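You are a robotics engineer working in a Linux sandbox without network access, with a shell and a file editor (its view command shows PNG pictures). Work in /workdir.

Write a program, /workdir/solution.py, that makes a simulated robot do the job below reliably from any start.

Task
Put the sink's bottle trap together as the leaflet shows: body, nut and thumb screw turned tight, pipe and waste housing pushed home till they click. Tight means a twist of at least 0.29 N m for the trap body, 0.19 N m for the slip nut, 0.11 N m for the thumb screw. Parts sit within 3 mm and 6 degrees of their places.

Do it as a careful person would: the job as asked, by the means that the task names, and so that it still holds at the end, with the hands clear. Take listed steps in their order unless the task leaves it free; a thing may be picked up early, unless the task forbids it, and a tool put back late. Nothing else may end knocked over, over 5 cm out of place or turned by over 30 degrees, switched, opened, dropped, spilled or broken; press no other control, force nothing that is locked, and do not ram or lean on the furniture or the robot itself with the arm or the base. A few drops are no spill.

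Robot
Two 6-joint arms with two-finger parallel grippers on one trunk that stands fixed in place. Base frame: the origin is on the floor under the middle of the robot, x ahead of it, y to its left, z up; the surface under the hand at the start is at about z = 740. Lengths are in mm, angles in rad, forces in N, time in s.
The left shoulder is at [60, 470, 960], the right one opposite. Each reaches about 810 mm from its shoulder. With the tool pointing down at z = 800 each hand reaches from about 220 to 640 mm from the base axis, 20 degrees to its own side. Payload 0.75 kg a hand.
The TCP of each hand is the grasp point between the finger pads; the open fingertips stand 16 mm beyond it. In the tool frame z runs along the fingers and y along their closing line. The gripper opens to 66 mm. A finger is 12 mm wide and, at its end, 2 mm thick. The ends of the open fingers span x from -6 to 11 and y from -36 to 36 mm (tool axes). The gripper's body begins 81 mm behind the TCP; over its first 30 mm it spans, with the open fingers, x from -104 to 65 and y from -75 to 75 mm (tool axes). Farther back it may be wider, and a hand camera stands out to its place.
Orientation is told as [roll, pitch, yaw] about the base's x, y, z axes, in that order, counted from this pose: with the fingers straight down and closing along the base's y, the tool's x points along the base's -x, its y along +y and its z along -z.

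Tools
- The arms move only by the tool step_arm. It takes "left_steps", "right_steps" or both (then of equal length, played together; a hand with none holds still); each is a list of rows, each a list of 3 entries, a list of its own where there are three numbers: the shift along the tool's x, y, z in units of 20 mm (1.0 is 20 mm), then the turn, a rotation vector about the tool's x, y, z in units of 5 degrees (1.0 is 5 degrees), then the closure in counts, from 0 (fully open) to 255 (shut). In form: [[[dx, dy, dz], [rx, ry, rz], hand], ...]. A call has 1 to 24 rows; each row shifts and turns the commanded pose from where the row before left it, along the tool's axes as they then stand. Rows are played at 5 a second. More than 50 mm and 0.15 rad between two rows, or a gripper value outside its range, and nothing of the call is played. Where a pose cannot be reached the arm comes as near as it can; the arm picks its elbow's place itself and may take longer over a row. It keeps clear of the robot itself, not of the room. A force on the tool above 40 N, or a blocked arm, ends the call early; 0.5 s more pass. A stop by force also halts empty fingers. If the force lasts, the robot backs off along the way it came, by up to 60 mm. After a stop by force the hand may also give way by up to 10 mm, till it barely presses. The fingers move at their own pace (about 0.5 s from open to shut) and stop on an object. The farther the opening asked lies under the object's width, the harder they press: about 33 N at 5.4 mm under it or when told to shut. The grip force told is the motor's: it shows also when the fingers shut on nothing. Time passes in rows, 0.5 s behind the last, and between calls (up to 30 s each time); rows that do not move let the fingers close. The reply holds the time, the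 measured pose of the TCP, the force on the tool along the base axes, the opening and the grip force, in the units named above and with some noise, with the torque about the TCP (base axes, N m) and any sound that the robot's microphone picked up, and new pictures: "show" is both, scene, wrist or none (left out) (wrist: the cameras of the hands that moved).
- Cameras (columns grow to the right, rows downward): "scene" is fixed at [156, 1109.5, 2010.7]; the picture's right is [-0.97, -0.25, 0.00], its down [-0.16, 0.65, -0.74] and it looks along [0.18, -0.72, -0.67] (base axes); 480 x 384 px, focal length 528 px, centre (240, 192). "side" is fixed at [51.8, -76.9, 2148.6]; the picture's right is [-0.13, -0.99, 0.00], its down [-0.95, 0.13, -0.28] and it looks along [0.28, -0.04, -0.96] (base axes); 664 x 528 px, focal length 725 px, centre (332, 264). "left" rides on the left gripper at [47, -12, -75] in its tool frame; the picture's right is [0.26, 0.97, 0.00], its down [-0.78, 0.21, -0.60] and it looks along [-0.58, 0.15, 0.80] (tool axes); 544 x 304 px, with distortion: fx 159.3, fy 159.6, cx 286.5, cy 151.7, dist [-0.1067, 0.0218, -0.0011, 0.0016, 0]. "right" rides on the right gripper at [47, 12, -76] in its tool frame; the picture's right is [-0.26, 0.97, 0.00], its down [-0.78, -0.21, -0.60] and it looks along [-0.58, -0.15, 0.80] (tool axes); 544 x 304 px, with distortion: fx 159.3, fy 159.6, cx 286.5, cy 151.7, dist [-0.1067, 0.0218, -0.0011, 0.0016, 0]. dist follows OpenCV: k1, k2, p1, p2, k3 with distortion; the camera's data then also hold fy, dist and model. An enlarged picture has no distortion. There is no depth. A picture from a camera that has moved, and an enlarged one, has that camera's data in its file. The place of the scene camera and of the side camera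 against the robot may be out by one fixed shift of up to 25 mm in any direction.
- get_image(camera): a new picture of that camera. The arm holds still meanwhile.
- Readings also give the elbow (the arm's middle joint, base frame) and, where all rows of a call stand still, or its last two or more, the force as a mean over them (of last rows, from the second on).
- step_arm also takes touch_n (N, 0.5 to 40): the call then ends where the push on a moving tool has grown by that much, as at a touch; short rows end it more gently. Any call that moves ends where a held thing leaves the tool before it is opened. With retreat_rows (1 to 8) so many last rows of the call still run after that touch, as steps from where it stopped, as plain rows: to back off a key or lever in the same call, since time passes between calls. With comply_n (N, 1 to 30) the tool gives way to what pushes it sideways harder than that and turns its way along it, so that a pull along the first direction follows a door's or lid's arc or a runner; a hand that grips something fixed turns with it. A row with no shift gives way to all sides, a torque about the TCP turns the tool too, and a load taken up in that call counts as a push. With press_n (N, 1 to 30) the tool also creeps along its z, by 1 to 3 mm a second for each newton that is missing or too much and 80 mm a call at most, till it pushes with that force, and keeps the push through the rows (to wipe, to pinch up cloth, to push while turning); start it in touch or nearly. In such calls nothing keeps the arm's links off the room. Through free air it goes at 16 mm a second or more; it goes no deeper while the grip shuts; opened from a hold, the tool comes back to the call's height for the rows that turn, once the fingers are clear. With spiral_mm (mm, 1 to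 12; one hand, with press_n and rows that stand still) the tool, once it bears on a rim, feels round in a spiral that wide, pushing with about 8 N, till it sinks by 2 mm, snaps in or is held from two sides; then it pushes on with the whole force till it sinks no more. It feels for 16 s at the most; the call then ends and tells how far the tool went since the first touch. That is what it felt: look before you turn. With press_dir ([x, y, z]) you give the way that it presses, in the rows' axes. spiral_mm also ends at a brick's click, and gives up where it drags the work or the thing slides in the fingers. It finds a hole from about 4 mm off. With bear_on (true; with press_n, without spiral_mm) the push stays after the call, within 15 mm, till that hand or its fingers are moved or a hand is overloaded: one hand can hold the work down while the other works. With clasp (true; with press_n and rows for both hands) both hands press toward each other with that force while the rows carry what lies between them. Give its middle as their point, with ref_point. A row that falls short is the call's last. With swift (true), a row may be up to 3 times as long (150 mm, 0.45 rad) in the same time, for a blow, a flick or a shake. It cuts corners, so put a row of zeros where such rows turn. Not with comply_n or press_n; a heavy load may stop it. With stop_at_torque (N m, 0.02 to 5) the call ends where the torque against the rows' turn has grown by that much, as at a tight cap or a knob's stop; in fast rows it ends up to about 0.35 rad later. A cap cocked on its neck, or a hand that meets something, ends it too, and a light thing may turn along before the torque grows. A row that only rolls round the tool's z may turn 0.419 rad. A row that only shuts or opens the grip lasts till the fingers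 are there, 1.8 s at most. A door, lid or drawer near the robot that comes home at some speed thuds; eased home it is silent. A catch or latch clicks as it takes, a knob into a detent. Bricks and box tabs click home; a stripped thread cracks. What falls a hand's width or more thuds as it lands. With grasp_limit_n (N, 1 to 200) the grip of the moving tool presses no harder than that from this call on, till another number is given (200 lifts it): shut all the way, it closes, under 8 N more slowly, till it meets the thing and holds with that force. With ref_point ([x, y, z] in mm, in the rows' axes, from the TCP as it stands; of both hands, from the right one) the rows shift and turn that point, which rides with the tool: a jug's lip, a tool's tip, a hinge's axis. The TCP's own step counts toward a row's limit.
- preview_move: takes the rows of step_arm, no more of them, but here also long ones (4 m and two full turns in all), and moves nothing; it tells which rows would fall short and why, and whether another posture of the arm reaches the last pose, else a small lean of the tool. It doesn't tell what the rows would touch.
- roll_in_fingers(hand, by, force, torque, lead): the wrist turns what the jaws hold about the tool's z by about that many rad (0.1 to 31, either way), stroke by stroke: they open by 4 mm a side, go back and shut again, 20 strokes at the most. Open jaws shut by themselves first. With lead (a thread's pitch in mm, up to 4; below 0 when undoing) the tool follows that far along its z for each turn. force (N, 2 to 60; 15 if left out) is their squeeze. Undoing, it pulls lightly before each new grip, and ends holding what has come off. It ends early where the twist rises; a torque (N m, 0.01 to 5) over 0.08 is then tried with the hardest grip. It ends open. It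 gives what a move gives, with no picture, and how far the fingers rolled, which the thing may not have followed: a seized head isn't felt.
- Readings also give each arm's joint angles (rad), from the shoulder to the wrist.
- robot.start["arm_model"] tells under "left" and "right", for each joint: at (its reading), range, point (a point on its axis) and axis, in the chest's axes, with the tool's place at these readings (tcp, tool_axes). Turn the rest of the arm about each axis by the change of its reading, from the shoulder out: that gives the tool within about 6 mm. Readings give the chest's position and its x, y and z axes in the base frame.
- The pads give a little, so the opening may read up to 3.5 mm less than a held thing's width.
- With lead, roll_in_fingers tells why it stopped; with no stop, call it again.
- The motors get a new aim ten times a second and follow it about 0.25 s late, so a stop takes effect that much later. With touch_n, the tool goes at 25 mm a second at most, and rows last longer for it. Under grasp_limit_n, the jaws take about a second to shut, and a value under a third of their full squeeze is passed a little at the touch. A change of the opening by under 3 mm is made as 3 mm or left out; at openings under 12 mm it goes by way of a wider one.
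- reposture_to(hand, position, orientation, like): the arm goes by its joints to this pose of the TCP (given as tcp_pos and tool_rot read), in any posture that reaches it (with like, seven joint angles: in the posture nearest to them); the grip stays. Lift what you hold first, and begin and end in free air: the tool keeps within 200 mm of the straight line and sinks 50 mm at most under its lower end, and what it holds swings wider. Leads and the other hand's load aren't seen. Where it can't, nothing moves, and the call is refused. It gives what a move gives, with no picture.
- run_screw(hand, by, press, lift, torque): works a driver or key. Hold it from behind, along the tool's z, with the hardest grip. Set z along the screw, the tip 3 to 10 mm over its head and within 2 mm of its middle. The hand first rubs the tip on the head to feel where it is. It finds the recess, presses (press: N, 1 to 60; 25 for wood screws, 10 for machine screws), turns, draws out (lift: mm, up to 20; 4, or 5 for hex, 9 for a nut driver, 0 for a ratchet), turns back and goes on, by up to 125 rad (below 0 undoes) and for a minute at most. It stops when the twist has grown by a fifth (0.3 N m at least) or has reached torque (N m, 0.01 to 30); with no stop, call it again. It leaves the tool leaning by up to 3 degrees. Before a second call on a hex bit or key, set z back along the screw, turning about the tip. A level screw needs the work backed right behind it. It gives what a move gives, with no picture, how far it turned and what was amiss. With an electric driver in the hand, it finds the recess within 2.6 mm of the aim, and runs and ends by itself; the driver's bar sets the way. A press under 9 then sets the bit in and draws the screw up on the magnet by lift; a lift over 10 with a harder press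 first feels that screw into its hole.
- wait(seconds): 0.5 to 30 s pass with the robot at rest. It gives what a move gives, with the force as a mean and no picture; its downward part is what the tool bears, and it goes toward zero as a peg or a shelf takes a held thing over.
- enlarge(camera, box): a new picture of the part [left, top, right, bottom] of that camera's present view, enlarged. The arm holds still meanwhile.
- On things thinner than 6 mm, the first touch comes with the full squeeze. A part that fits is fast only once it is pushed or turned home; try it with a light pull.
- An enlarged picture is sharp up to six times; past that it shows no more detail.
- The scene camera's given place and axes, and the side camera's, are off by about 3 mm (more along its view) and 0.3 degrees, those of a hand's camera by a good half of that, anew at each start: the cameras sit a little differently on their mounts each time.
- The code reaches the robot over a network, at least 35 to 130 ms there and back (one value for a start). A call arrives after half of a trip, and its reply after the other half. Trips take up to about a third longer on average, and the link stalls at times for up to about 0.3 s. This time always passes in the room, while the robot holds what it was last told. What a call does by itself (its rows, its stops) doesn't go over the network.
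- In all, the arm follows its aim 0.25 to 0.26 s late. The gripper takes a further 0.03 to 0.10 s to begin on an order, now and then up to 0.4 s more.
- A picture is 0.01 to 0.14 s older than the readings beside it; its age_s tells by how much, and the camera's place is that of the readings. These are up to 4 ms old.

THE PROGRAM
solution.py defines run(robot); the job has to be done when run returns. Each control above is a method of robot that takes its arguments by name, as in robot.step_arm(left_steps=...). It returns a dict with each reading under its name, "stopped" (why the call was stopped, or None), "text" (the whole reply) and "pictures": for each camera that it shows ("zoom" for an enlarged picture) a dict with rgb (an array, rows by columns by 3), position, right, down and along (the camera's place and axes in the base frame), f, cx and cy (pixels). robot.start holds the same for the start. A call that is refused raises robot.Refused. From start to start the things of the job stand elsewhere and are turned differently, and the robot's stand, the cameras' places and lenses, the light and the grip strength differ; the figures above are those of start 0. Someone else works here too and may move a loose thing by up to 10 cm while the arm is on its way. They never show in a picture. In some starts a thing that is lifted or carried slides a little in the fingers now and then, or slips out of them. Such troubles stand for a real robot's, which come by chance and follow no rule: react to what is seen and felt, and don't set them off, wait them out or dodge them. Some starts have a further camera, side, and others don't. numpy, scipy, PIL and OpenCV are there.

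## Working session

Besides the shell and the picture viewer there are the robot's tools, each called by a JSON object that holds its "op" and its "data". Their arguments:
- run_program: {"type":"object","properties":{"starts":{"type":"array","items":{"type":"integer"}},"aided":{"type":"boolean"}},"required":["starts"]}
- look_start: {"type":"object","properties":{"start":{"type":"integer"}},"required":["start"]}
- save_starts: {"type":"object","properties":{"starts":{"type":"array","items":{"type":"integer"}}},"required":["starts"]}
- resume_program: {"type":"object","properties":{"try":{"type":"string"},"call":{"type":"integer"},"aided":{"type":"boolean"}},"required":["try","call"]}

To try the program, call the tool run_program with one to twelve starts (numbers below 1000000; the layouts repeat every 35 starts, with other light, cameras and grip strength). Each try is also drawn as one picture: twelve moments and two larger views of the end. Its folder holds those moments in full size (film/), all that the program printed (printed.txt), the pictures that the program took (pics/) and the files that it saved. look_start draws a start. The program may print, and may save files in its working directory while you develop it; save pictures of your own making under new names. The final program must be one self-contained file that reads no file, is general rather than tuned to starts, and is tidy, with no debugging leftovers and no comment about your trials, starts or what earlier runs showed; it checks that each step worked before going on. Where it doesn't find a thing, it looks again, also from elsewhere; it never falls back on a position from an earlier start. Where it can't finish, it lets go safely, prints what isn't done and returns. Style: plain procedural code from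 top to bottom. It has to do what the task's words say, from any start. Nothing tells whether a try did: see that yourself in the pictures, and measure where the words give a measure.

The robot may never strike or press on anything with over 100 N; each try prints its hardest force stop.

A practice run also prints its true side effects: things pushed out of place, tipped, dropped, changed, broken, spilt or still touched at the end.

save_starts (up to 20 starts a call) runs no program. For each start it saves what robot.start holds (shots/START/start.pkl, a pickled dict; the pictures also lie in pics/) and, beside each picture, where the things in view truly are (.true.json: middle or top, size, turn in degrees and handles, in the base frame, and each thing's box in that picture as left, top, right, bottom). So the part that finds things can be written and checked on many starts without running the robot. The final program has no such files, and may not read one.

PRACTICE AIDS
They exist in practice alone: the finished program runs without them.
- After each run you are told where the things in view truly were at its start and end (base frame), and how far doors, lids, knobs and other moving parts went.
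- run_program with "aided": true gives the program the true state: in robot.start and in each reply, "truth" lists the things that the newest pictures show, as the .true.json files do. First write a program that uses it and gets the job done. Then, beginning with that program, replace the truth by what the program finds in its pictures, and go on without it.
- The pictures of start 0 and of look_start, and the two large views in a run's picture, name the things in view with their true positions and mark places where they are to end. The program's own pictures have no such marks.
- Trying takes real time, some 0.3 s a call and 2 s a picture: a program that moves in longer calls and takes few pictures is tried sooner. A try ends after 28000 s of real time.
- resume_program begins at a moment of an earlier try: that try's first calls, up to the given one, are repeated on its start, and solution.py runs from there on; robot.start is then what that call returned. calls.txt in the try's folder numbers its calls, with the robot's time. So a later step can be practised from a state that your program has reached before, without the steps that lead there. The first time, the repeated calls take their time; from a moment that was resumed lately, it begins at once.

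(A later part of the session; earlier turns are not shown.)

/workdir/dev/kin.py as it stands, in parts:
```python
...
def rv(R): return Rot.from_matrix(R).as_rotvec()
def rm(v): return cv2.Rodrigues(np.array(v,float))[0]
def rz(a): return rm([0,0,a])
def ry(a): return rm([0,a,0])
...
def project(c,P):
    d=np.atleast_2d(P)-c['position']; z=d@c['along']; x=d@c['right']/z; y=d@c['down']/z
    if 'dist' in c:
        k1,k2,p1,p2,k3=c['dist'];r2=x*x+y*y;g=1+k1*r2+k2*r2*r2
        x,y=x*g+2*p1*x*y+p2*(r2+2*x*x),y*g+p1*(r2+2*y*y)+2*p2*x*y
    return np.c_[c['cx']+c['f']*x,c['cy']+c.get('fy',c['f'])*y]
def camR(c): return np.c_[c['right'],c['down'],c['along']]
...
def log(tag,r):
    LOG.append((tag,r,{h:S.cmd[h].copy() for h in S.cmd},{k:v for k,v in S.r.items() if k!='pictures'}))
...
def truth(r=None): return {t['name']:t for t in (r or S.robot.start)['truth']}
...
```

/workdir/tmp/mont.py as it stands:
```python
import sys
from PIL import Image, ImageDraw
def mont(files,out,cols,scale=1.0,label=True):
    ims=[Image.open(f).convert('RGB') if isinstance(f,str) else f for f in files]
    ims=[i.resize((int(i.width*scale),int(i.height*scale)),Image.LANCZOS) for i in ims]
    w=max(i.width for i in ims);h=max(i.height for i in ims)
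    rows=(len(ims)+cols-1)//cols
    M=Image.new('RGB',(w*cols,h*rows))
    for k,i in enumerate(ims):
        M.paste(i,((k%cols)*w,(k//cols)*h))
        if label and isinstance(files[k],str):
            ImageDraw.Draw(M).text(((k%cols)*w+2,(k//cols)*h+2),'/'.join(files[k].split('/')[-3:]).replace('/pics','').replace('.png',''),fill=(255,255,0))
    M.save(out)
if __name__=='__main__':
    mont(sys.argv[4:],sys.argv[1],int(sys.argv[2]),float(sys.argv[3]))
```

View /workdir/tmp/m1.png

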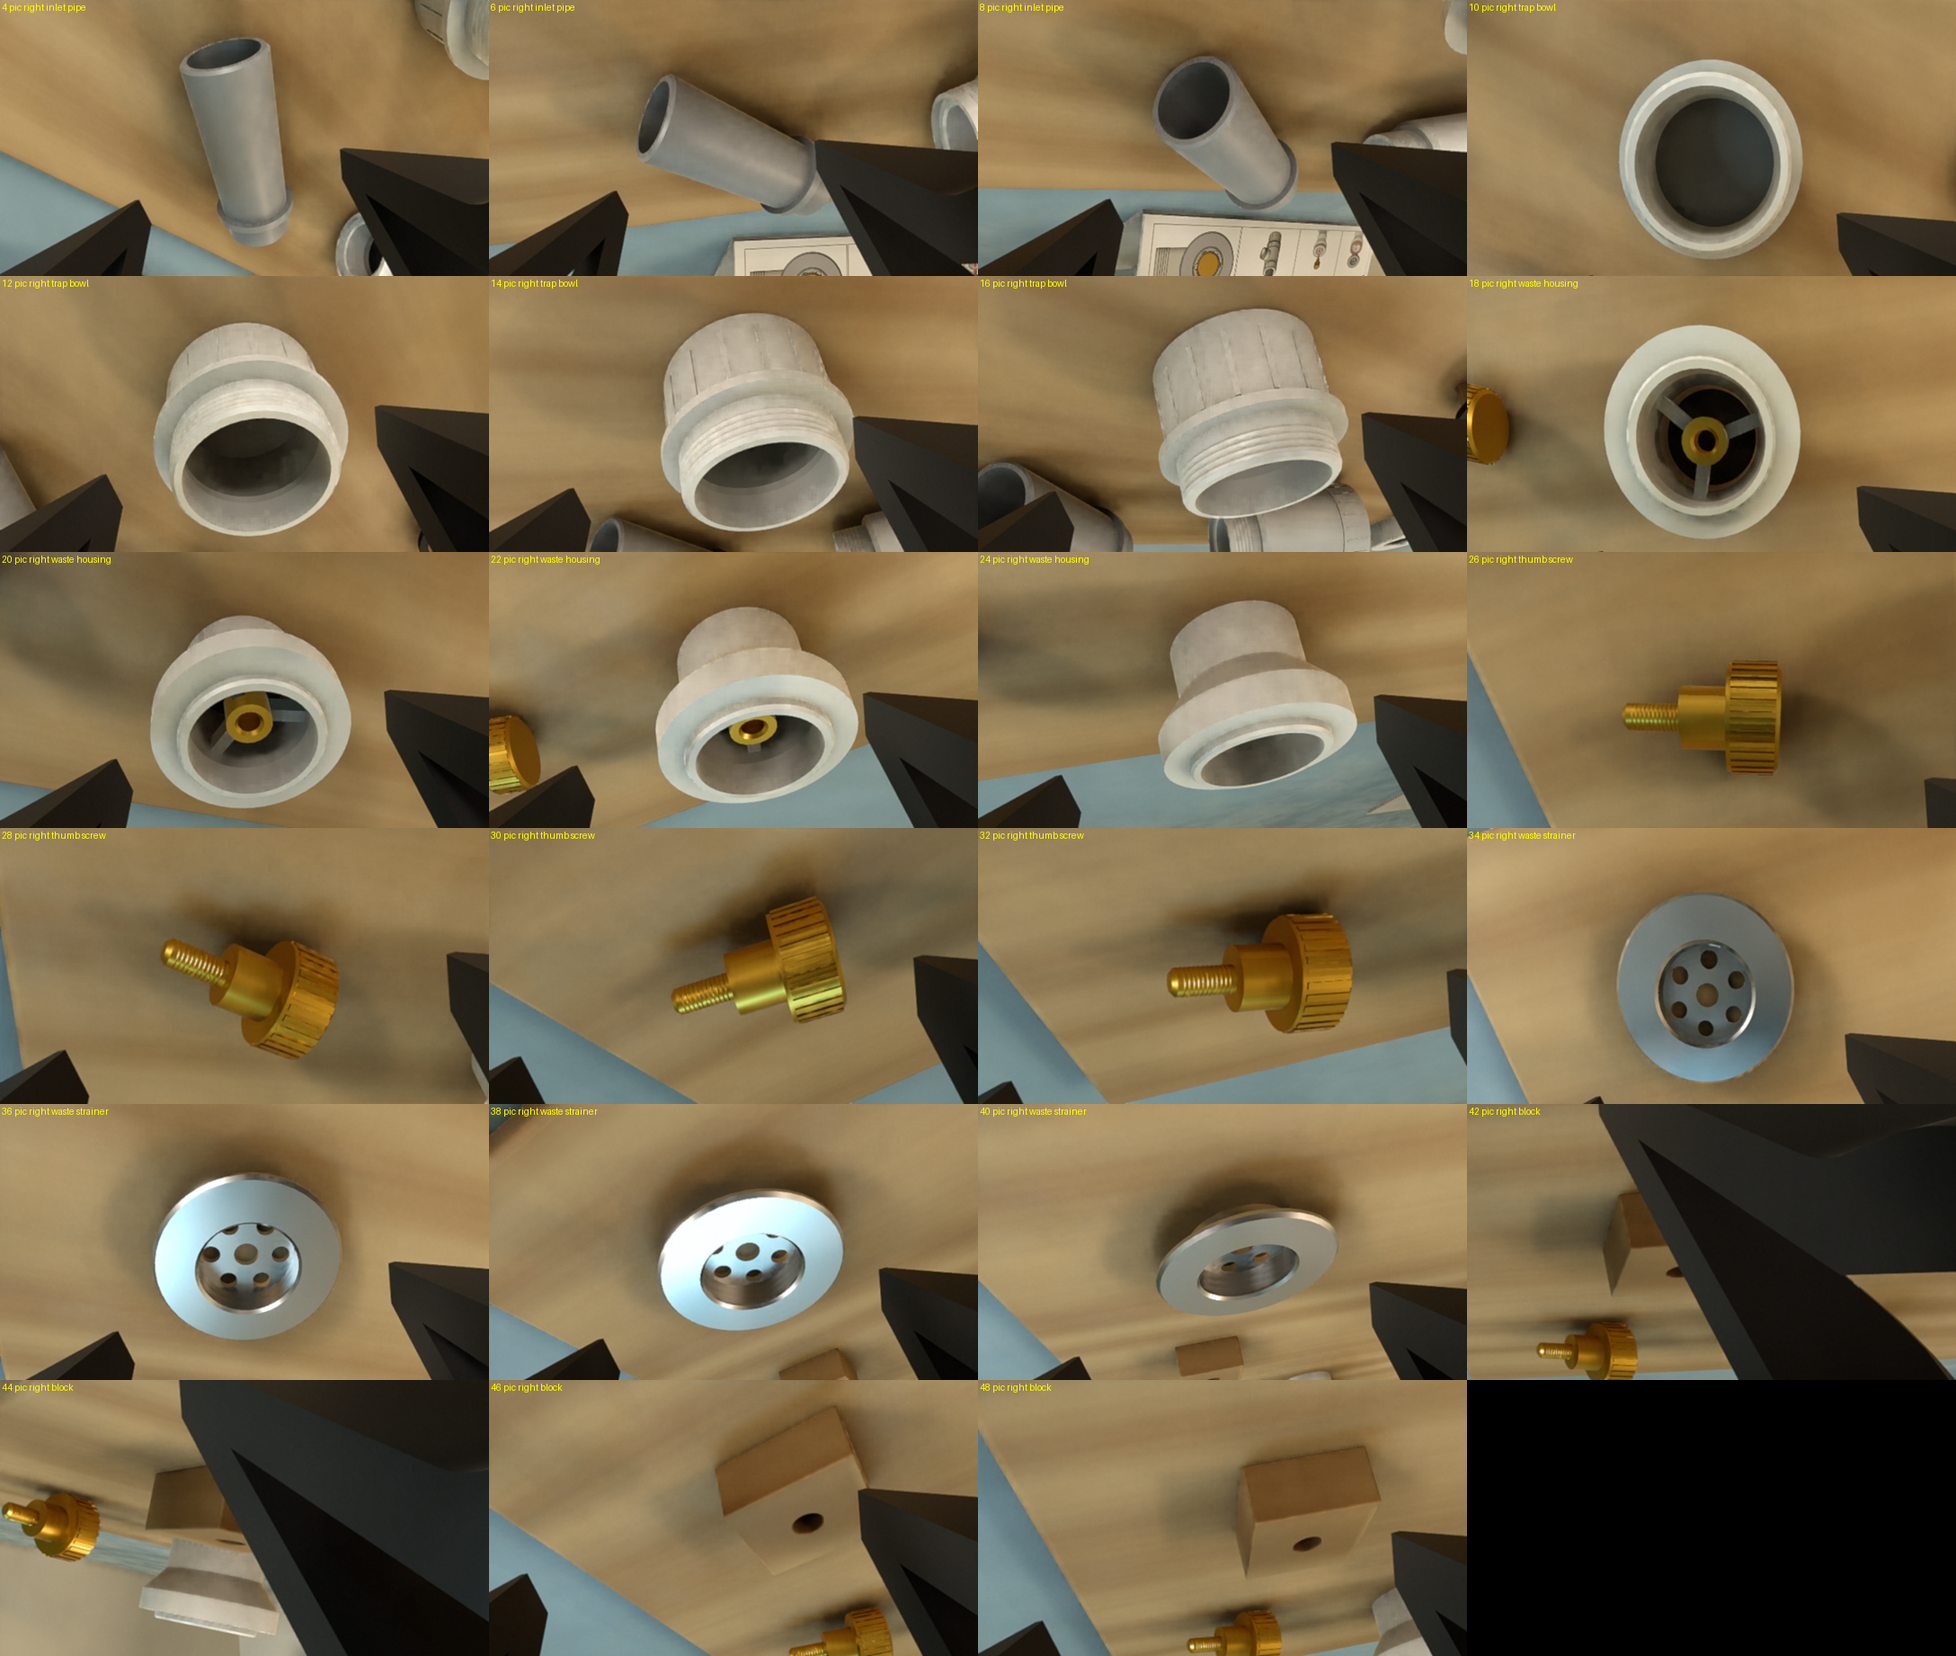

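```bash
cd /workdir; grep -n "stopped" runs/005_start0/printed.txt | cut -c1-140; cat > dev/vis.py <<'EOF'
import numpy as np, cv2
from kin import *
# (r, z, drawn?) counter-clockwise
PROF={
'bowl':[(0,0,0),(25,0,1),(25,28,0),(29,28,1),(29,31,1),(24,31,0),(24,42,1),(23,43,1),(21,43,1),(21,3,0),(0,3,0)],
'seal':[(24.7,0,1),(28.5,0,1),(28.5,3,1),(24.7,3,1)],
'washer':[(16.3,0,0),(20.5,0,1),(20.5,6,1),(17.3,6,1),(16.3,4,0)],
'gasket':[(21.7,0,0),(28.5,0,1),(28.5,4,1),(21.7,4,1)],
'nut':[(23.5,0,1),(27,0,1),(27,18,1),(26,19,1),(17,19,1),(17,16,1),(23.5,16,0)],
'pipe':[(13.5,0,1),(15,0,1),(16,1.5,1),(16,67,0),(19,67,1),(19,71,1),(16,71,0),(16,83.5,1),(15,85,1),(13.5,85,1)],
'housing':[(16.5,0,1),(20,0,1),(20,18,0),(28.5,28,1),(28.5,36,1),(21,36,0),(21,38,1),(20,39,1),(17.5,39,1),(17.5,20,0)],
'strainer':[(3.5,0,0),(17,0,1),(17,9,0),(29,9,1),(29,11,0),(28,12,1),(15.5,12,1),(15,11,0),(15,2,0),(3.5,2,1)],
'screw':[(0,0,0),(2,0,1),(3,1,0),(3,13,0),(7,13,1),(7,25,0),(12,25,1),(12,36,1),(11,37,1),(0,37,0)],
'body':[(24.7,0,1),(28,0,1),(28,14,1),(27,14,0),(27,62,1),(25,64,1),(23,64,0),(23,77,1),(22,78,1),(20.7,78,1),(20.7,75,0),(16.5,75,1),(16.5,50,0),(24.7,50,0)],
}
NAMES={'trap bowl':'bowl','bowl seal':'seal','pipe washer':'washer','waste gasket':'gasket','slip nut':'nut','inlet pipe':'pipe','waste housing':'housing','waste strainer':'strainer','thumb screw':'screw','trap body':'body'}
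def hits(prof,P,D):
    a=np.array(prof,float)[:,:2];b=np.roll(a,-1,0)
    dz=b[:,1]-a[:,1];flat=np.abs(dz)<1e-6;k=(b[:,0]-a[:,0])/np.where(flat,1,dz)
    px,py,pz=P.T[:,:,None];dx,dy,dzz=D.T[:,:,None]
    r0=a[:,0]+k*(pz-a[:,1]);r1=k*dzz
    A=dx*dx+dy*dy-r1*r1;B=px*dx+py*dy-r0*r1;C=px*px+py*py-r0*r0
    with np.errstate(all='ignore'):
        s=np.sqrt(B*B-A*C);out=[]
        for t in((-B+s)/A,(-B-s)/A):
            z=pz+t*dzz;out.append(np.where(~flat&((z-a[:,1])*(z-b[:,1])<=0),t,np.nan))
        t=(a[:,1]-pz)/dzz;r=np.hypot(px+t*dx,py+t*dy)
        out.append(np.where(flat&((r-a[:,0])*(r-b[:,0])<=0),t,np.nan))
    return np.hstack(out)
def outline(prof,eye,gap=1.5):
    a=np.array(prof,float);d=np.roll(a[:,:2],-1,0)-a[:,:2];L=np.hypot(*d.T);n=np.c_[d[:,1],-d[:,0]]/L[:,None]
    P=[];T=[];N=[];I=[]
    for i,(r,z,on) in enumerate(a):
        if on:
            ph=np.linspace(0,2*np.pi,max(12,int(6.28*r/gap)),endpoint=False);c,s=np.cos(ph),np.sin(ph);m=n[i]+n[i-1]
            P.append(np.c_[r*c,r*s,z+0*c]);T.append(np.c_[-s,c,0*c]);N.append(np.c_[m[0]*c,m[0]*s,m[1]+0*c]);I.append(i+0*c)
        if n[i,0]>.3 and L[i]>1.2:
            co=(r-n[i,1]/n[i,0]*(eye[2]-z))/max(np.hypot(*eye[:2]),1e-6)
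            if abs(co)<1:
                for ph in np.arctan2(eye[1],eye[0])+np.array([1,-1])*np.arccos(co):
                    k=max(1,int(L[i]/gap));u=(np.arange(k)+.5)/k;c,s=np.cos(ph),np.sin(ph);t=np.array([d[i,0]*c,d[i,0]*s,d[i,1]])
                    P.append([r*c,r*s,z]+u[:,None]*t);T.append(np.tile(t/L[i],(k,1)));N.append(np.tile([n[i,0]*c,n[i,0]*s,n[i,1]],(k,1)));I.append(i+u)
    P,T,N,I=map(np.concatenate,(P,T,N,I))
    D=eye-P;D/=np.linalg.norm(D,axis=1)[:,None];t=hits(prof,P+.03*N,D)
    v=~(t>0).any(1);kind=np.where(~(t<0).any(1),2,np.where((t>-1.5).any(1),0,1))
    return P[v],T[v],kind[v],I[v]
def prep(rgb): return cv2.GaussianBlur(rgb.astype(np.float32),(0,0),.7)
def normals(c,P,T):
    u=project(c,P);t=project(c,P+.1*T)-u;t/=np.linalg.norm(t,axis=1)[:,None]+1e-12
    return u,np.c_[t[:,1],-t[:,0]]
def cands(img,u,n,rng,K=4):
    s=np.arange(-rng-1.5,rng+1.6,.5);t=np.c_[-n[:,1],n[:,0]];v=0
    for o in(-1.5,0,1.5):
        xy=((u+o*t)[:,None]+s[None,:,None]*n[:,None]).astype(np.float32)
        v=v+cv2.remap(img,xy[...,0],xy[...,1],cv2.INTER_CUBIC,borderMode=cv2.BORDER_REPLICATE)/3
    g=np.linalg.norm(v[:,2:]-v[:,:-2],axis=2)/(0.35+v[:,1:-1].mean(2)/150);s=s[2:-2];a,b,c=g[:,:-2],g[:,1:-1],g[:,2:]
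    pk=np.where((b>a)&(b>=c),b,0);off=s+.25*(a-c)/np.minimum(a-2*b+c,-1e-6)
    i=np.argsort(-pk,1)[:,:K]
    return np.clip(np.take_along_axis(off,i,1),-99,99),np.take_along_axis(pk,i,1)
def omaps(rgb,sc,blur=1.0):
    im=cv2.GaussianBlur(cv2.resize(rgb,None,fx=sc,fy=sc,interpolation=cv2.INTER_AREA).astype(np.float32),(0,0),.6)
    gx=cv2.Scharr(im,-1,1,0)/32;gy=cv2.Scharr(im,-1,0,1)/32
    a=(gx*gx-gy*gy).sum(2);b=(2*gx*gy).sum(2);m=np.sqrt(np.hypot(a,b))/(0.35+im.mean(2)/150);th=np.arctan2(b,a);m=m*m/(m*m+6**2)
    return [cv2.GaussianBlur((m*(np.maximum(np.cos(th-k*np.pi/6),0)**4-.15)).astype(np.float32),(0,0),blur) for k in range(12)]
def shift_scores(maps,u,n,w,sc,R):
    b=np.round(np.arctan2(n[:,1],n[:,0])/(np.pi/12)).astype(int)%12;x=np.round((u+.5)*sc-.5).astype(int);H,W=maps[0].shape
    pad=[np.pad(m,2*R) for m in maps];acc=np.zeros((2*R+1,2*R+1),np.float32)
    for (i,j),k,ww in zip(x,b,w):
        if -R<=i<W+R and -R<=j<H+R: acc+=ww*pad[k][j+R:j+3*R+1,i+R:i+3*R+1]
    return acc/w.sum()
KW=np.array([.4,.8,1.])
def dark(c,u):
    m=cv2.dilate(cv2.morphologyEx((c['rgb'].max(2)<58).astype(np.uint8),cv2.MORPH_OPEN,np.ones((19,19))),np.ones((25,25)))
    H,W=m.shape;x=np.round(u).astype(int);ins=(x[:,0]>2)&(x[:,0]<W-3)&(x[:,1]>2)&(x[:,1]<H-3)
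    return ~ins|(m[np.clip(x[:,1],0,H-1),np.clip(x[:,0],0,W-1)]>0)
def world(c,things,gap=1.5):
    out=[]
    for j,(nm,p,R) in enumerate(things):
        P,T,k,I=outline(PROF[nm],R.T@(c['position']-p),gap);out.append((P@R.T+p,T@R.T,k,I,j+0*k))
    return [np.concatenate(x) for x in zip(*out)]
def movecam(c,w,t,about):
    c=dict(c);Q=rm(w);c['position']=Q@(c['position']-about)+about+t
    for k in('right','down','along'): c[k]=Q@c[k]
    return c
def dproj(c,P,n):
    d=P-c['position'];z=d@c['along'];x=d@c['right']/z;y=d@c['down']/z
    return c['f']/z[:,None]*(n[:,:1]*(c['right']-x[:,None]*c['along'])+n[:,1:]*(c['down']-y[:,None]*c['along']))
def coarse(c,things,R=30,rolls=(0,),zooms=(.94,.97,1,1.03,1.06)):
    mid=np.mean([p+Q[:,2]*max(v[1] for v in PROF[nm])/2 for nm,p,Q in things],0)
    for it in range(2):
        ray=mid-c['position'];sc=min(1,1.3*(ray@c['along'])/c['f']);maps=omaps(c['rgb'],sc);best=(-9,)
        for ro in rolls:
          for zm in zooms:
            c2=movecam(c,ray/np.linalg.norm(ray)*ro/(1+it),ray*(1-zm)/(1+it),mid)
            P,T,k,I,_=world(c2,things,3);u,n=normals(c2,P,T);a=shift_scores(maps,u,n,KW[k],sc,R);j,i=np.unravel_index(a.argmax(),a.shape)
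            if a.max()>best[0]: best=(a.max(),c2,np.array([i-R,j-R])/sc)
        _,c,s=best;u=project(c,mid)[0]+s;d=camR(c)@[(u[0]-c['cx'])/c['f'],(u[1]-c['cy'])/c['f'],1];ray=mid-c['position']
        c=movecam(c,np.cross(d/np.linalg.norm(d),ray/np.linalg.norm(ray)),0,c['position'])
    return c,best[0],mid
def refine(c,things,mid,sig=(3,2,1.3,1,.8,.7),prior=(30,.1)):
    img=prep(c['rgb'])
    for s in sig:
        P,T,k,I,j=world(c,things,1);u,n=normals(c,P,T);ok=~dark(c,u);P,k,I,j,u,n=[x[ok] for x in(P,k,I,j,u,n)]
        off,st=cands(img,u,n,int(3*s+2));G=dproj(c,P,n);J=-np.c_[G,np.cross(P-mid,G)];x=np.zeros(6);q=st*st/(st*st+64)*np.sqrt(st/(st.max(1,keepdims=True)+1e-6))
        for it in range(8):
            r=off-(J@x)[:,None];w=q*np.exp(-.5*(r/s)**2);w=w/(w.sum(1,keepdims=True)+.15);W=w.sum(1);y=(w*off).sum(1)/(W+1e-9);W=W*KW[k]
            H=J.T@(J*W[:,None])+np.diag([prior[0]**-2]*3+[prior[1]**-2]*3);x=np.linalg.solve(H,J.T@(W*y))
        c=movecam(c,x[3:],x[:3],mid)
    res=y-J@x
    return c,dict(P=P,G=G,J=J,W=W,res=res,I=I,j=j,k=k,H=H,sup=W.sum()/KW[k].sum(),rms=np.sqrt((W*res**2).sum()/W.sum()))
def draw(c,things,z=2):
    im=cv2.resize(c['rgb'],None,fx=z,fy=z,interpolation=cv2.INTER_CUBIC);P,T,k,I,_=world(c,things)
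    uv=(project(c,P)+.5)*z-.5
    for u,kk in zip(uv,k): cv2.circle(im,tuple(np.round(u*16).astype(int).tolist()),12,[(255,0,255),(0,255,255),(0,255,0)][kk],-1,cv2.LINE_AA,4)
    lo=np.maximum(uv.min(0)-12,0).astype(int);hi=(uv.max(0)+12).astype(int)
    return im[lo[1]:hi[1],lo[0]:hi[0]]
EOF
cat > tmp/a2.py <<'EOF'
import sys,pickle; sys.path[:0]=['dev','tmp']
from vis import *
from mont import mont
from PIL import Image
np.set_printoptions(precision=2,suppress=True,linewidth=200)
L4=pickle.load(open('runs/004_start0/log.pkl','rb'));L5=pickle.load(open('runs/005_start0/log.pkl','rb'))
T=truth(L4[0][1])
def thing(n,T=T):
    t=T[n];nm=NAMES[n];h=max(v[1] for v in PROF[nm]);R=np.eye(3)
    if t['tilt']>45: R=rz(np.radians(t['yaw']-90))@ry(np.radians(t['tilt']))
    return nm,np.array(t['centre'])-R[:,2]*h/2,R
if __name__=='__main__':
    views=[L4[i] for i in(24,27,30,33,36,39,42,45,48,51,54,57,62,65,92,95,98,101)]+[L5[i] for i in range(4,41,2)]
    ims=[];out=[]
    for tag,r,*_ in views:
        n=tag.split(' ',2)[2];th=thing(n);c=r['pictures']['zoom']
        if th[0]=='body': th=(th[0],th[1]-11*np.array([np.cos(.45),np.sin(.45),-.3]),th[2])
        c2,s,mid=coarse(c,[th],rolls=(-.06,0,.06));c3,I=refine(c2,[th],mid,sig=(5,4,3,2,1.5,1,1))
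        print(tag,round(s,2),round(I['sup'],2),round(I['rms'],2),c3['position']-c['position'],np.degrees(rv(camR(c3)@camR(c).T)))
        ims.append(Image.fromarray(draw(c3,[th],1.4)));out.append((th,c3,mid))
    pickle.dump(out,open('tmp/views.pkl','wb'))
    mont([i.crop((0,0,400,340)) for i in ims],'tmp/m1.png',6)
EOF
time python3 tmp/a2.py
```

```text
23:block right t 61.4 p [ 389.1 -536.5  781.7] lag [0 0 0 0 0 0] F [-3.2, -0.3, 1.8] M [0.1, -0.02, 0.1] w 65.8 0.1 stopped in row 7 (right 
pic left slip nut 0.58 0.82 0.35 [ 4.18  0.95 -1.77] [-2.47  1.11  5.08]
pic left slip nut 0.5 0.81 0.48 [-0.48 -0.02  0.37] [-2.42  2.17  5.21]
pic left slip nut 0.49 0.78 0.59 [ 4.38  0.53 -2.14] [-2.41  1.68  6.65]
pic left pipe washer 0.69 0.79 0.4 [30.09 11.53 -2.15] [-4.86 13.4  -5.05]
pic left pipe washer 0.68 0.8 0.4 [ 0.83  1.05 -0.21] [-1.89  1.46  5.54]
pic left pipe washer 0.59 0.82 0.39 [-0.47  3.38  1.25] [-1.59  2.32  4.61]
pic left pipe washer 0.58 0.79 0.37 [ 0.28 -0.22 -1.25] [-1.33  2.22  7.58]
pic left bowl seal 0.68 0.81 0.6 [ 2.25  2.26 -0.23] [-1.42  2.17  3.7 ]
pic left bowl seal 0.56 0.66 0.46 [-2.35  4.3   0.31] [-1.33  2.9   5.03]
pic left bowl seal 0.52 0.63 0.44 [-0.12  0.19 -2.76] [-1.36  2.33  6.92]
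pic left trap body 0.13 0.4 0.8 [ 9.08  0.04 14.32] [15.35  4.12 -7.69]
pic left trap body 0.11 0.47 0.76 [-14.32 -20.04   3.4 ] [-4.    4.78  8.31]
pic right trap body 0.09 0.45 0.89 [-7.62 12.7   2.08] [-12.57   0.1    5.43]
pic right trap body 0.13 0.41 0.71 [ -9.82 -10.98   2.27] [-2.7  2.   2.6]
pic right waste gasket 0.65 0.85 0.21 [ 7.06 -3.59  3.3 ] [1.77 4.23 5.36]
pic right waste gasket 0.66 0.8 0.56 [-2.92 -0.45  2.12] [ 0.99  1.59 -4.39]
pic right waste gasket 0.56 0.8 0.54 [-1.11 -0.01  0.78] [ 1.74  1.   -4.5 ]
pic right waste gasket 0.55 0.82 0.54 [-1.91 -2.72  1.35] [ 1.07  2.01 -3.89]
pic right inlet pipe 0.44 0.81 0.46 [-1.1  -2.96  1.06] [-0.45 -0.76  1.77]
pic right inlet pipe 0.35 0.79 0.6 [-1.62 -7.18 -1.79] [ 0.27 -0.37  0.86]
pic right inlet pipe 0.44 0.63 0.87 [  0.3  -16.78 -15.2 ] [ 1.1  -7.39  3.63]
pic right trap bowl 0.58 0.8 0.51 [ 0.19 -1.8   2.5 ] [0.36 1.47 4.91]
pic right trap bowl 0.51 0.73 0.8 [-3.59 -2.72 -1.  ] [ 1.56  1.19 -4.27]
pic right trap bowl 0.49 0.68 0.71 [0.16 0.95 0.38] [ 0.01  1.5  -4.03]
pic right trap bowl 0.43 0.64 0.76 [-0.25 -1.24  2.73] [ 0.2   2.56 -4.03]
pic right waste housing 0.55 0.75 0.52 [8.89 1.23 1.63] [0.86 4.57 0.06]
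pic right waste housing 0.5 0.69 0.68 [ 0.59 -0.72  1.38] [ 1.75  1.98 -2.63]
pic right waste housing 0.5 0.67 0.73 [ 1.77 -1.14  1.9 ] [ 2.36  1.59 -3.35]
pic right waste housing 0.48 0.68 0.65 [-0.7  -0.83  0.59] [ 2.15  1.28 -3.81]
pic right thumb screw 0.16 0.39 0.71 [ -9.97 -26.94  14.57] [10.94 -6.17  5.79]
pic right thumb screw 0.17 0.48 0.75 [-14.76 -33.75  -2.07] [ 6.49 -1.02 -1.6 ]
pic right thumb screw 0.17 0.43 0.68 [-6.35 -4.2   5.56] [0.97 0.51 0.16]
pic right thumb screw 0.19 0.47 0.75 [ -4.5  -50.48 -15.13] [ 7.4  -3.54  6.77]
pic right waste strainer 0.55 0.79 0.52 [-14.64 -10.21   0.03] [ 5.08 -4.88  5.12]
pic right waste strainer 0.51 0.69 0.84 [-1.75 -5.67 -0.37] [2.5  0.34 0.1 ]
pic right waste strainer 0.54 0.66 0.8 [-3.2  -2.24 -0.94] [ 2.09 -0.58 -2.19]
pic right waste strainer 0.42 0.64 0.68 [-4.08  1.08 -0.77] [ 2.09  0.23 -4.42]
real	0m6.723s
user	0m6.508s
sys	0m0.368s
```

View /workdir/tmp/m1.png

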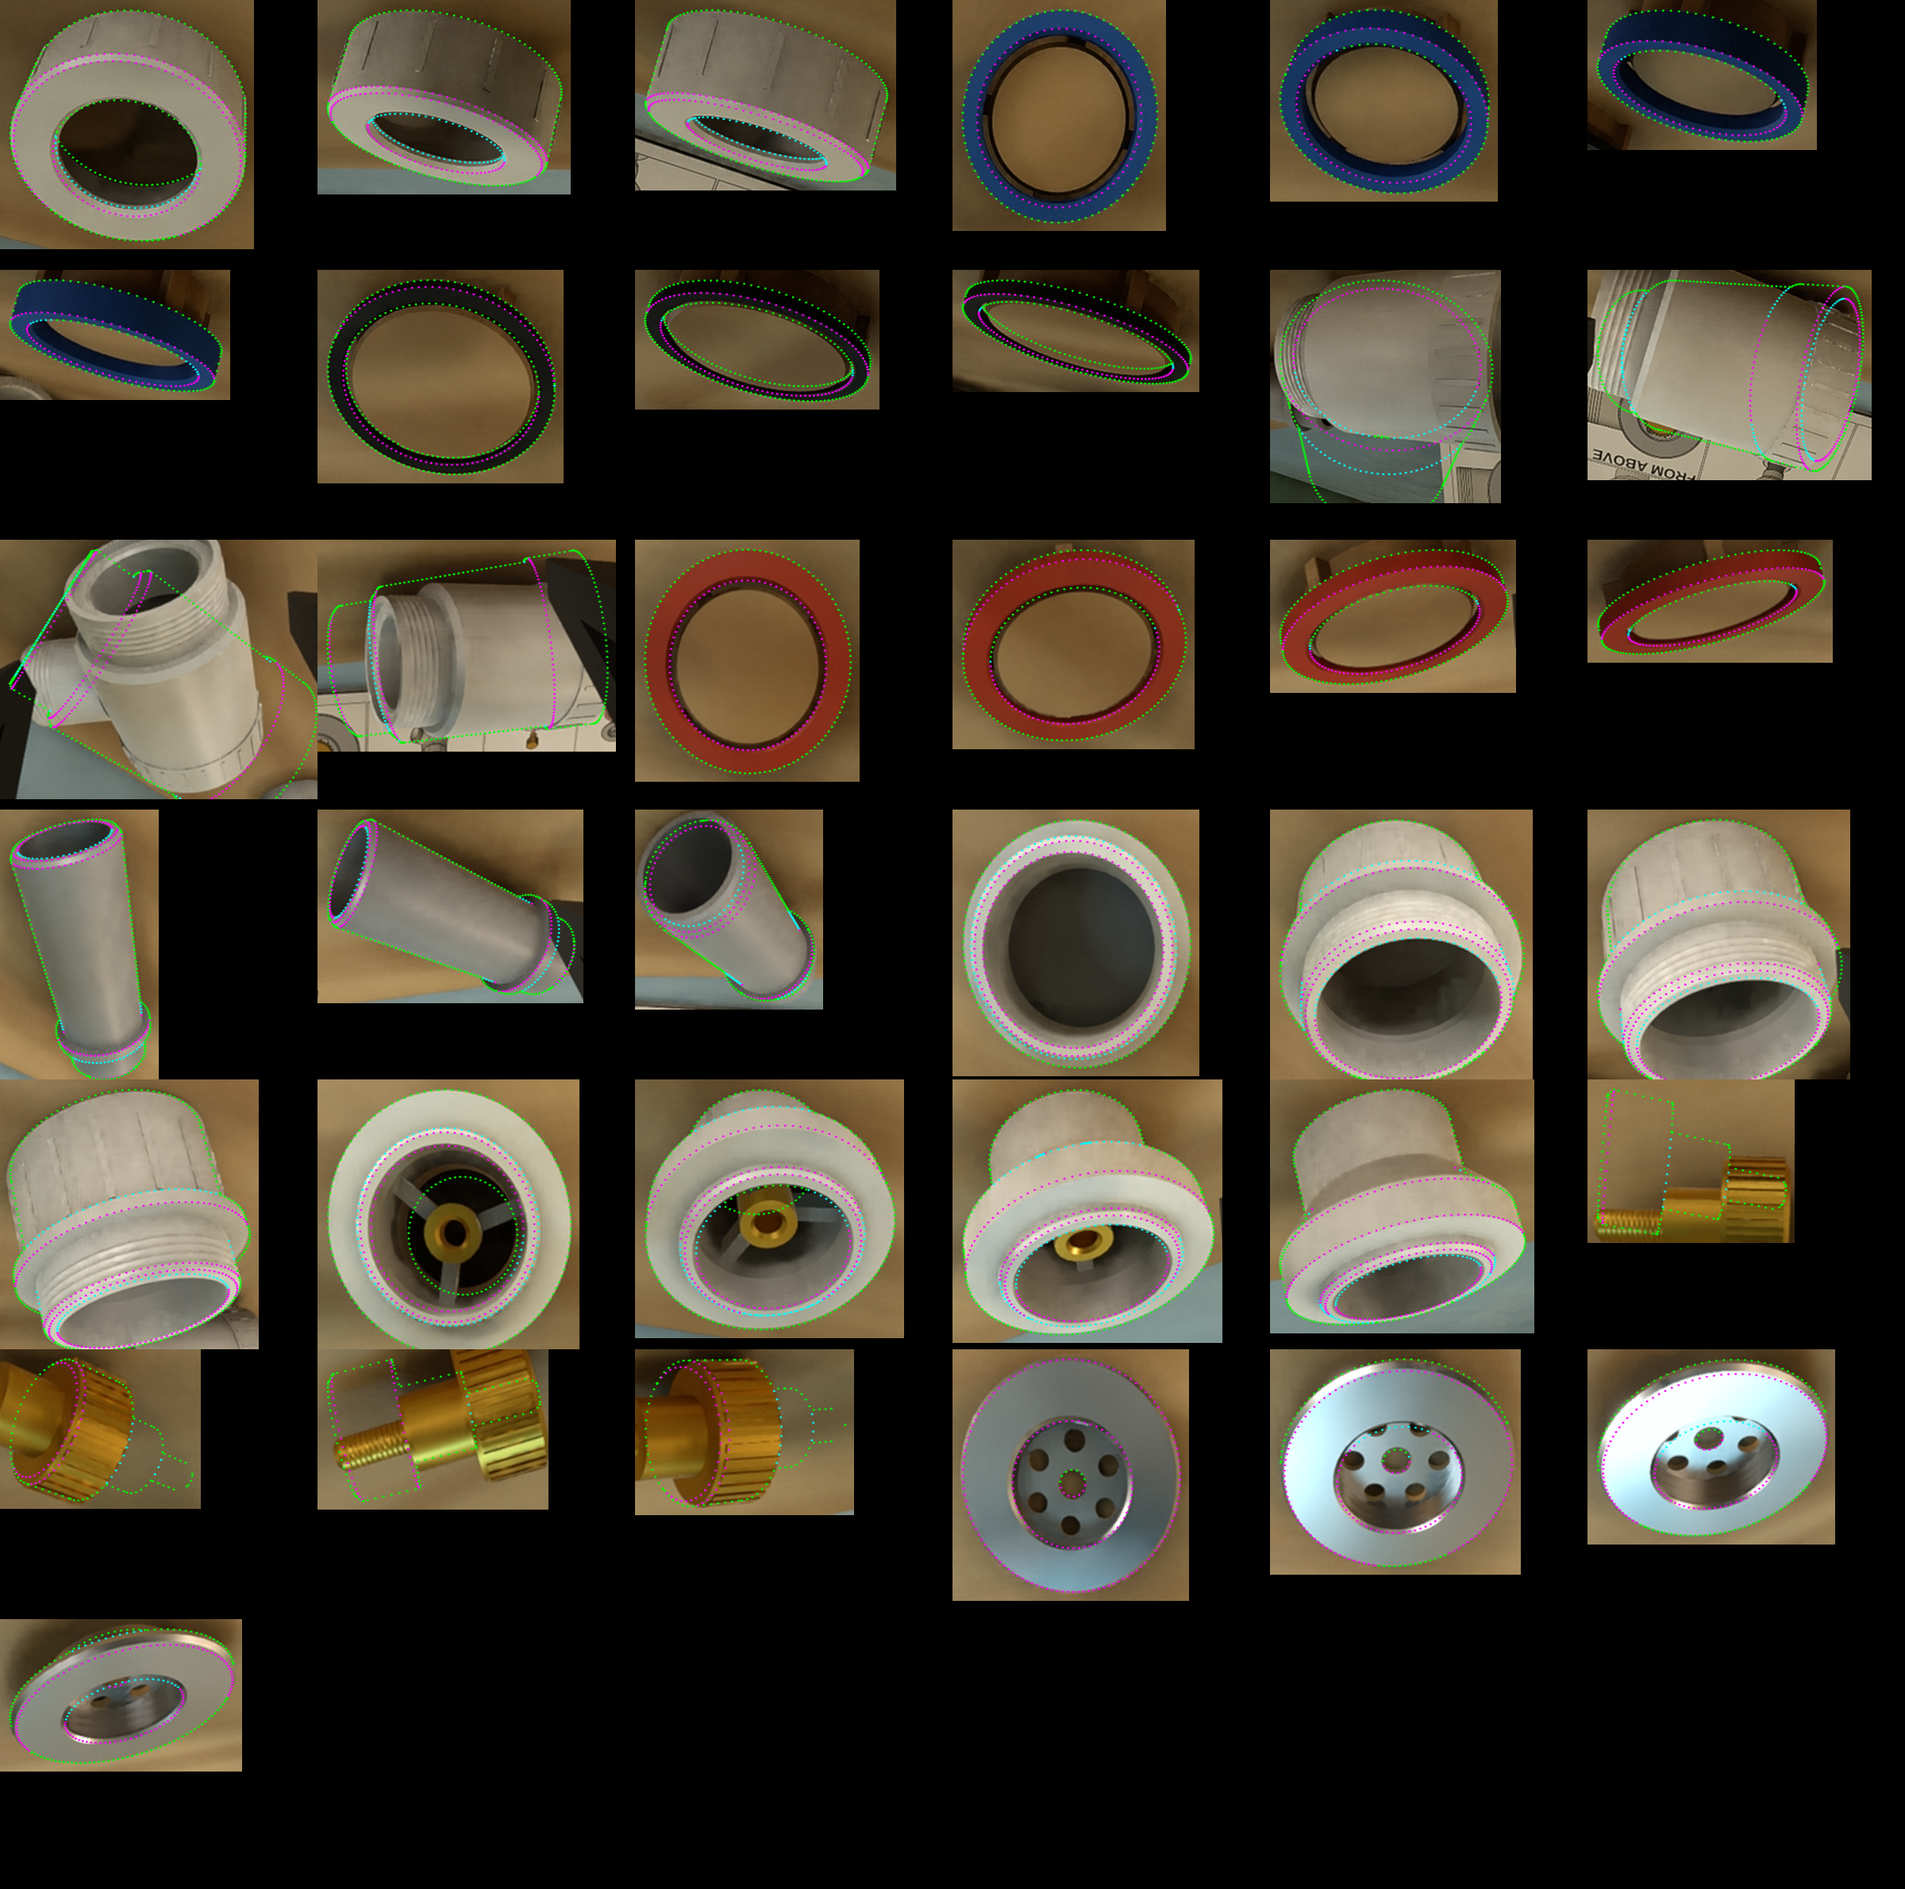

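```bash
cd /workdir; cat > tmp/a3.py <<'EOF'
from a2 import *
last=None
for i,(tag,r,*_) in enumerate(L4[:70]):
    t=truth(r).get('trap body') if r.get('truth') else None
    if t and t!=last: print(i,tag,t);last=t
views=[L4[i] for i in(24,27,30,33,36,39,42,45,48,51,54,57,62,65,68,92,95,98,101,86,89)]+[L5[i] for i in range(4,41,2)]+L4[3:23]
ims=[];out=[]
for tag,r,*_ in views:
    n=tag.split(' ',2)[2];c=r['pictures']['zoom'];TT={**T,**truth(r)};best=None
    for flip in (0,180) if TT[n]['tilt']>45 else (0,):
        t=dict(TT[n]);y=np.radians(t['yaw']);t['yaw']+=flip;th=thing(n,{n:t})
        if th[0]=='body': th=(th[0],th[1]-11.5*np.array([np.cos(y),np.sin(y),-.25]),th[2])
        c2,s,mid=coarse(c,[th],rolls=(-.1,-.05,0,.05,.1))
        if best is None or s>best[1]: best=(c2,s,mid,th)
    c2,s,mid,th=best
    c3,I=refine(c2,[th],mid,sig=(5,4,3,2,1.5,1,1))
    if th[0] in('body','screw') or 'side' in tag or 'scene' in tag or TT[n]['tilt']>45: 
        print(len(out),tag,round(s,2),round(I['sup'],2),round(I['rms'],2))
    if th[0] in('body','screw'): ims.append(Image.fromarray(draw(c3,[th],1.4)))
    if s>.3: out.append((th,c3,mid))
pickle.dump(out,open('tmp/views.pkl','wb'))
mont([i.crop((0,0,400,340)) for i in ims],'tmp/m1.png',5,.9)
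EOF
time python3 tmp/a3.py
```

```text
0 start {'name': 'trap body', 'centre': [540.0, -26.0, 777.0], 'size': [80.0, 57.0, 78.0], 'yaw': 26.0, 'tilt': 91, 'foot_top_z': [741.0, 814.0]}
53 move left trap body {'name': 'trap body', 'centre': [555.0, -25.0, 777.0], 'size': [80.0, 57.0, 78.0], 'yaw': -21.0, 'tilt': 91, 'foot_top_z': [741.0, 814.0]}
64 move right trap body {'name': 'trap body', 'centre': [571.0, -20.0, 777.0], 'size': [80.0, 57.0, 78.0], 'yaw': -7.0, 'tilt': 91, 'foot_top_z': [739.0, 815.0]}
10 pic left trap body 0.35 0.75 0.55
11 pic left trap body 0.24 0.57 0.81
11 pic right trap body 0.43 0.68 0.74
12 pic right trap body 0.28 0.67 0.69
12 pic right trap body 0.41 0.73 0.82
17 pic right trap bowl 0.12 0.43 0.74
17 pic right trap bowl 0.22 0.38 0.96
17 pic right inlet pipe 0.44 0.81 0.45
18 pic right inlet pipe 0.35 0.79 0.6
19 pic right inlet pipe 0.43 0.63 0.87
28 pic right thumb screw 0.31 0.74 0.52
29 pic right thumb screw 0.37 0.73 0.79
30 pic right thumb screw 0.29 0.76 0.7
30 pic right thumb screw 0.36 0.73 0.73
35 pic side trap bowl 0.58 0.77 0.53
36 pic scene trap bowl 0.49 0.77 0.59
37 pic side bowl seal 0.69 0.85 0.39
38 pic scene bowl seal 0.65 0.84 0.5
39 pic side pipe washer 0.7 0.24 0.73Traceback (most recent call last):
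  File "/workdir/tmp/a3.py", line 16, in <module>
    c3,I=refine(c2,[th],mid,sig=(5,4,3,2,1.5,1,1))
         ~~~~~~^^^^^^^^^^^^^^^^^^^^^^^^^^^^^^^^^^^
  File "/workdir/dev/vis.py", line 104, in refine
    off,st=cands(img,u,n,int(3*s+2));G=dproj(c,P,n);J=-np.c_[G,np.cross(P-mid,G)];x=np.zeros(6);q=st*st/(st*st+64)*np.sqrt(st/(st.max(1,keepdims=True)+1e-6))
           ~~~~~^^^^^^^^^^^^^^^^^^^^
  File "/workdir/dev/vis.py", line 55, in cands
    v=v+cv2.remap(img,xy[...,0],xy[...,1],cv2.INTER_CUBIC,borderMode=cv2.BORDER_REPLICATE)/3
        ~~~~~~~~~^^^^^^^^^^^^^^^^^^^^^^^^^^^^^^^^^^^^^^^^^^^^^^^^^^^^^^^^^^^^^^^^^^^^^^^^^
cv2.error: OpenCV(4.12.0) /io/opencv/modules/imgproc/src/imgwarp.cpp:1703: error: (-215:Assertion failed) !_map1.empty() in function 'remap'


real	0m12.074s
user	0m11.697s
sys	0m0.420s
```

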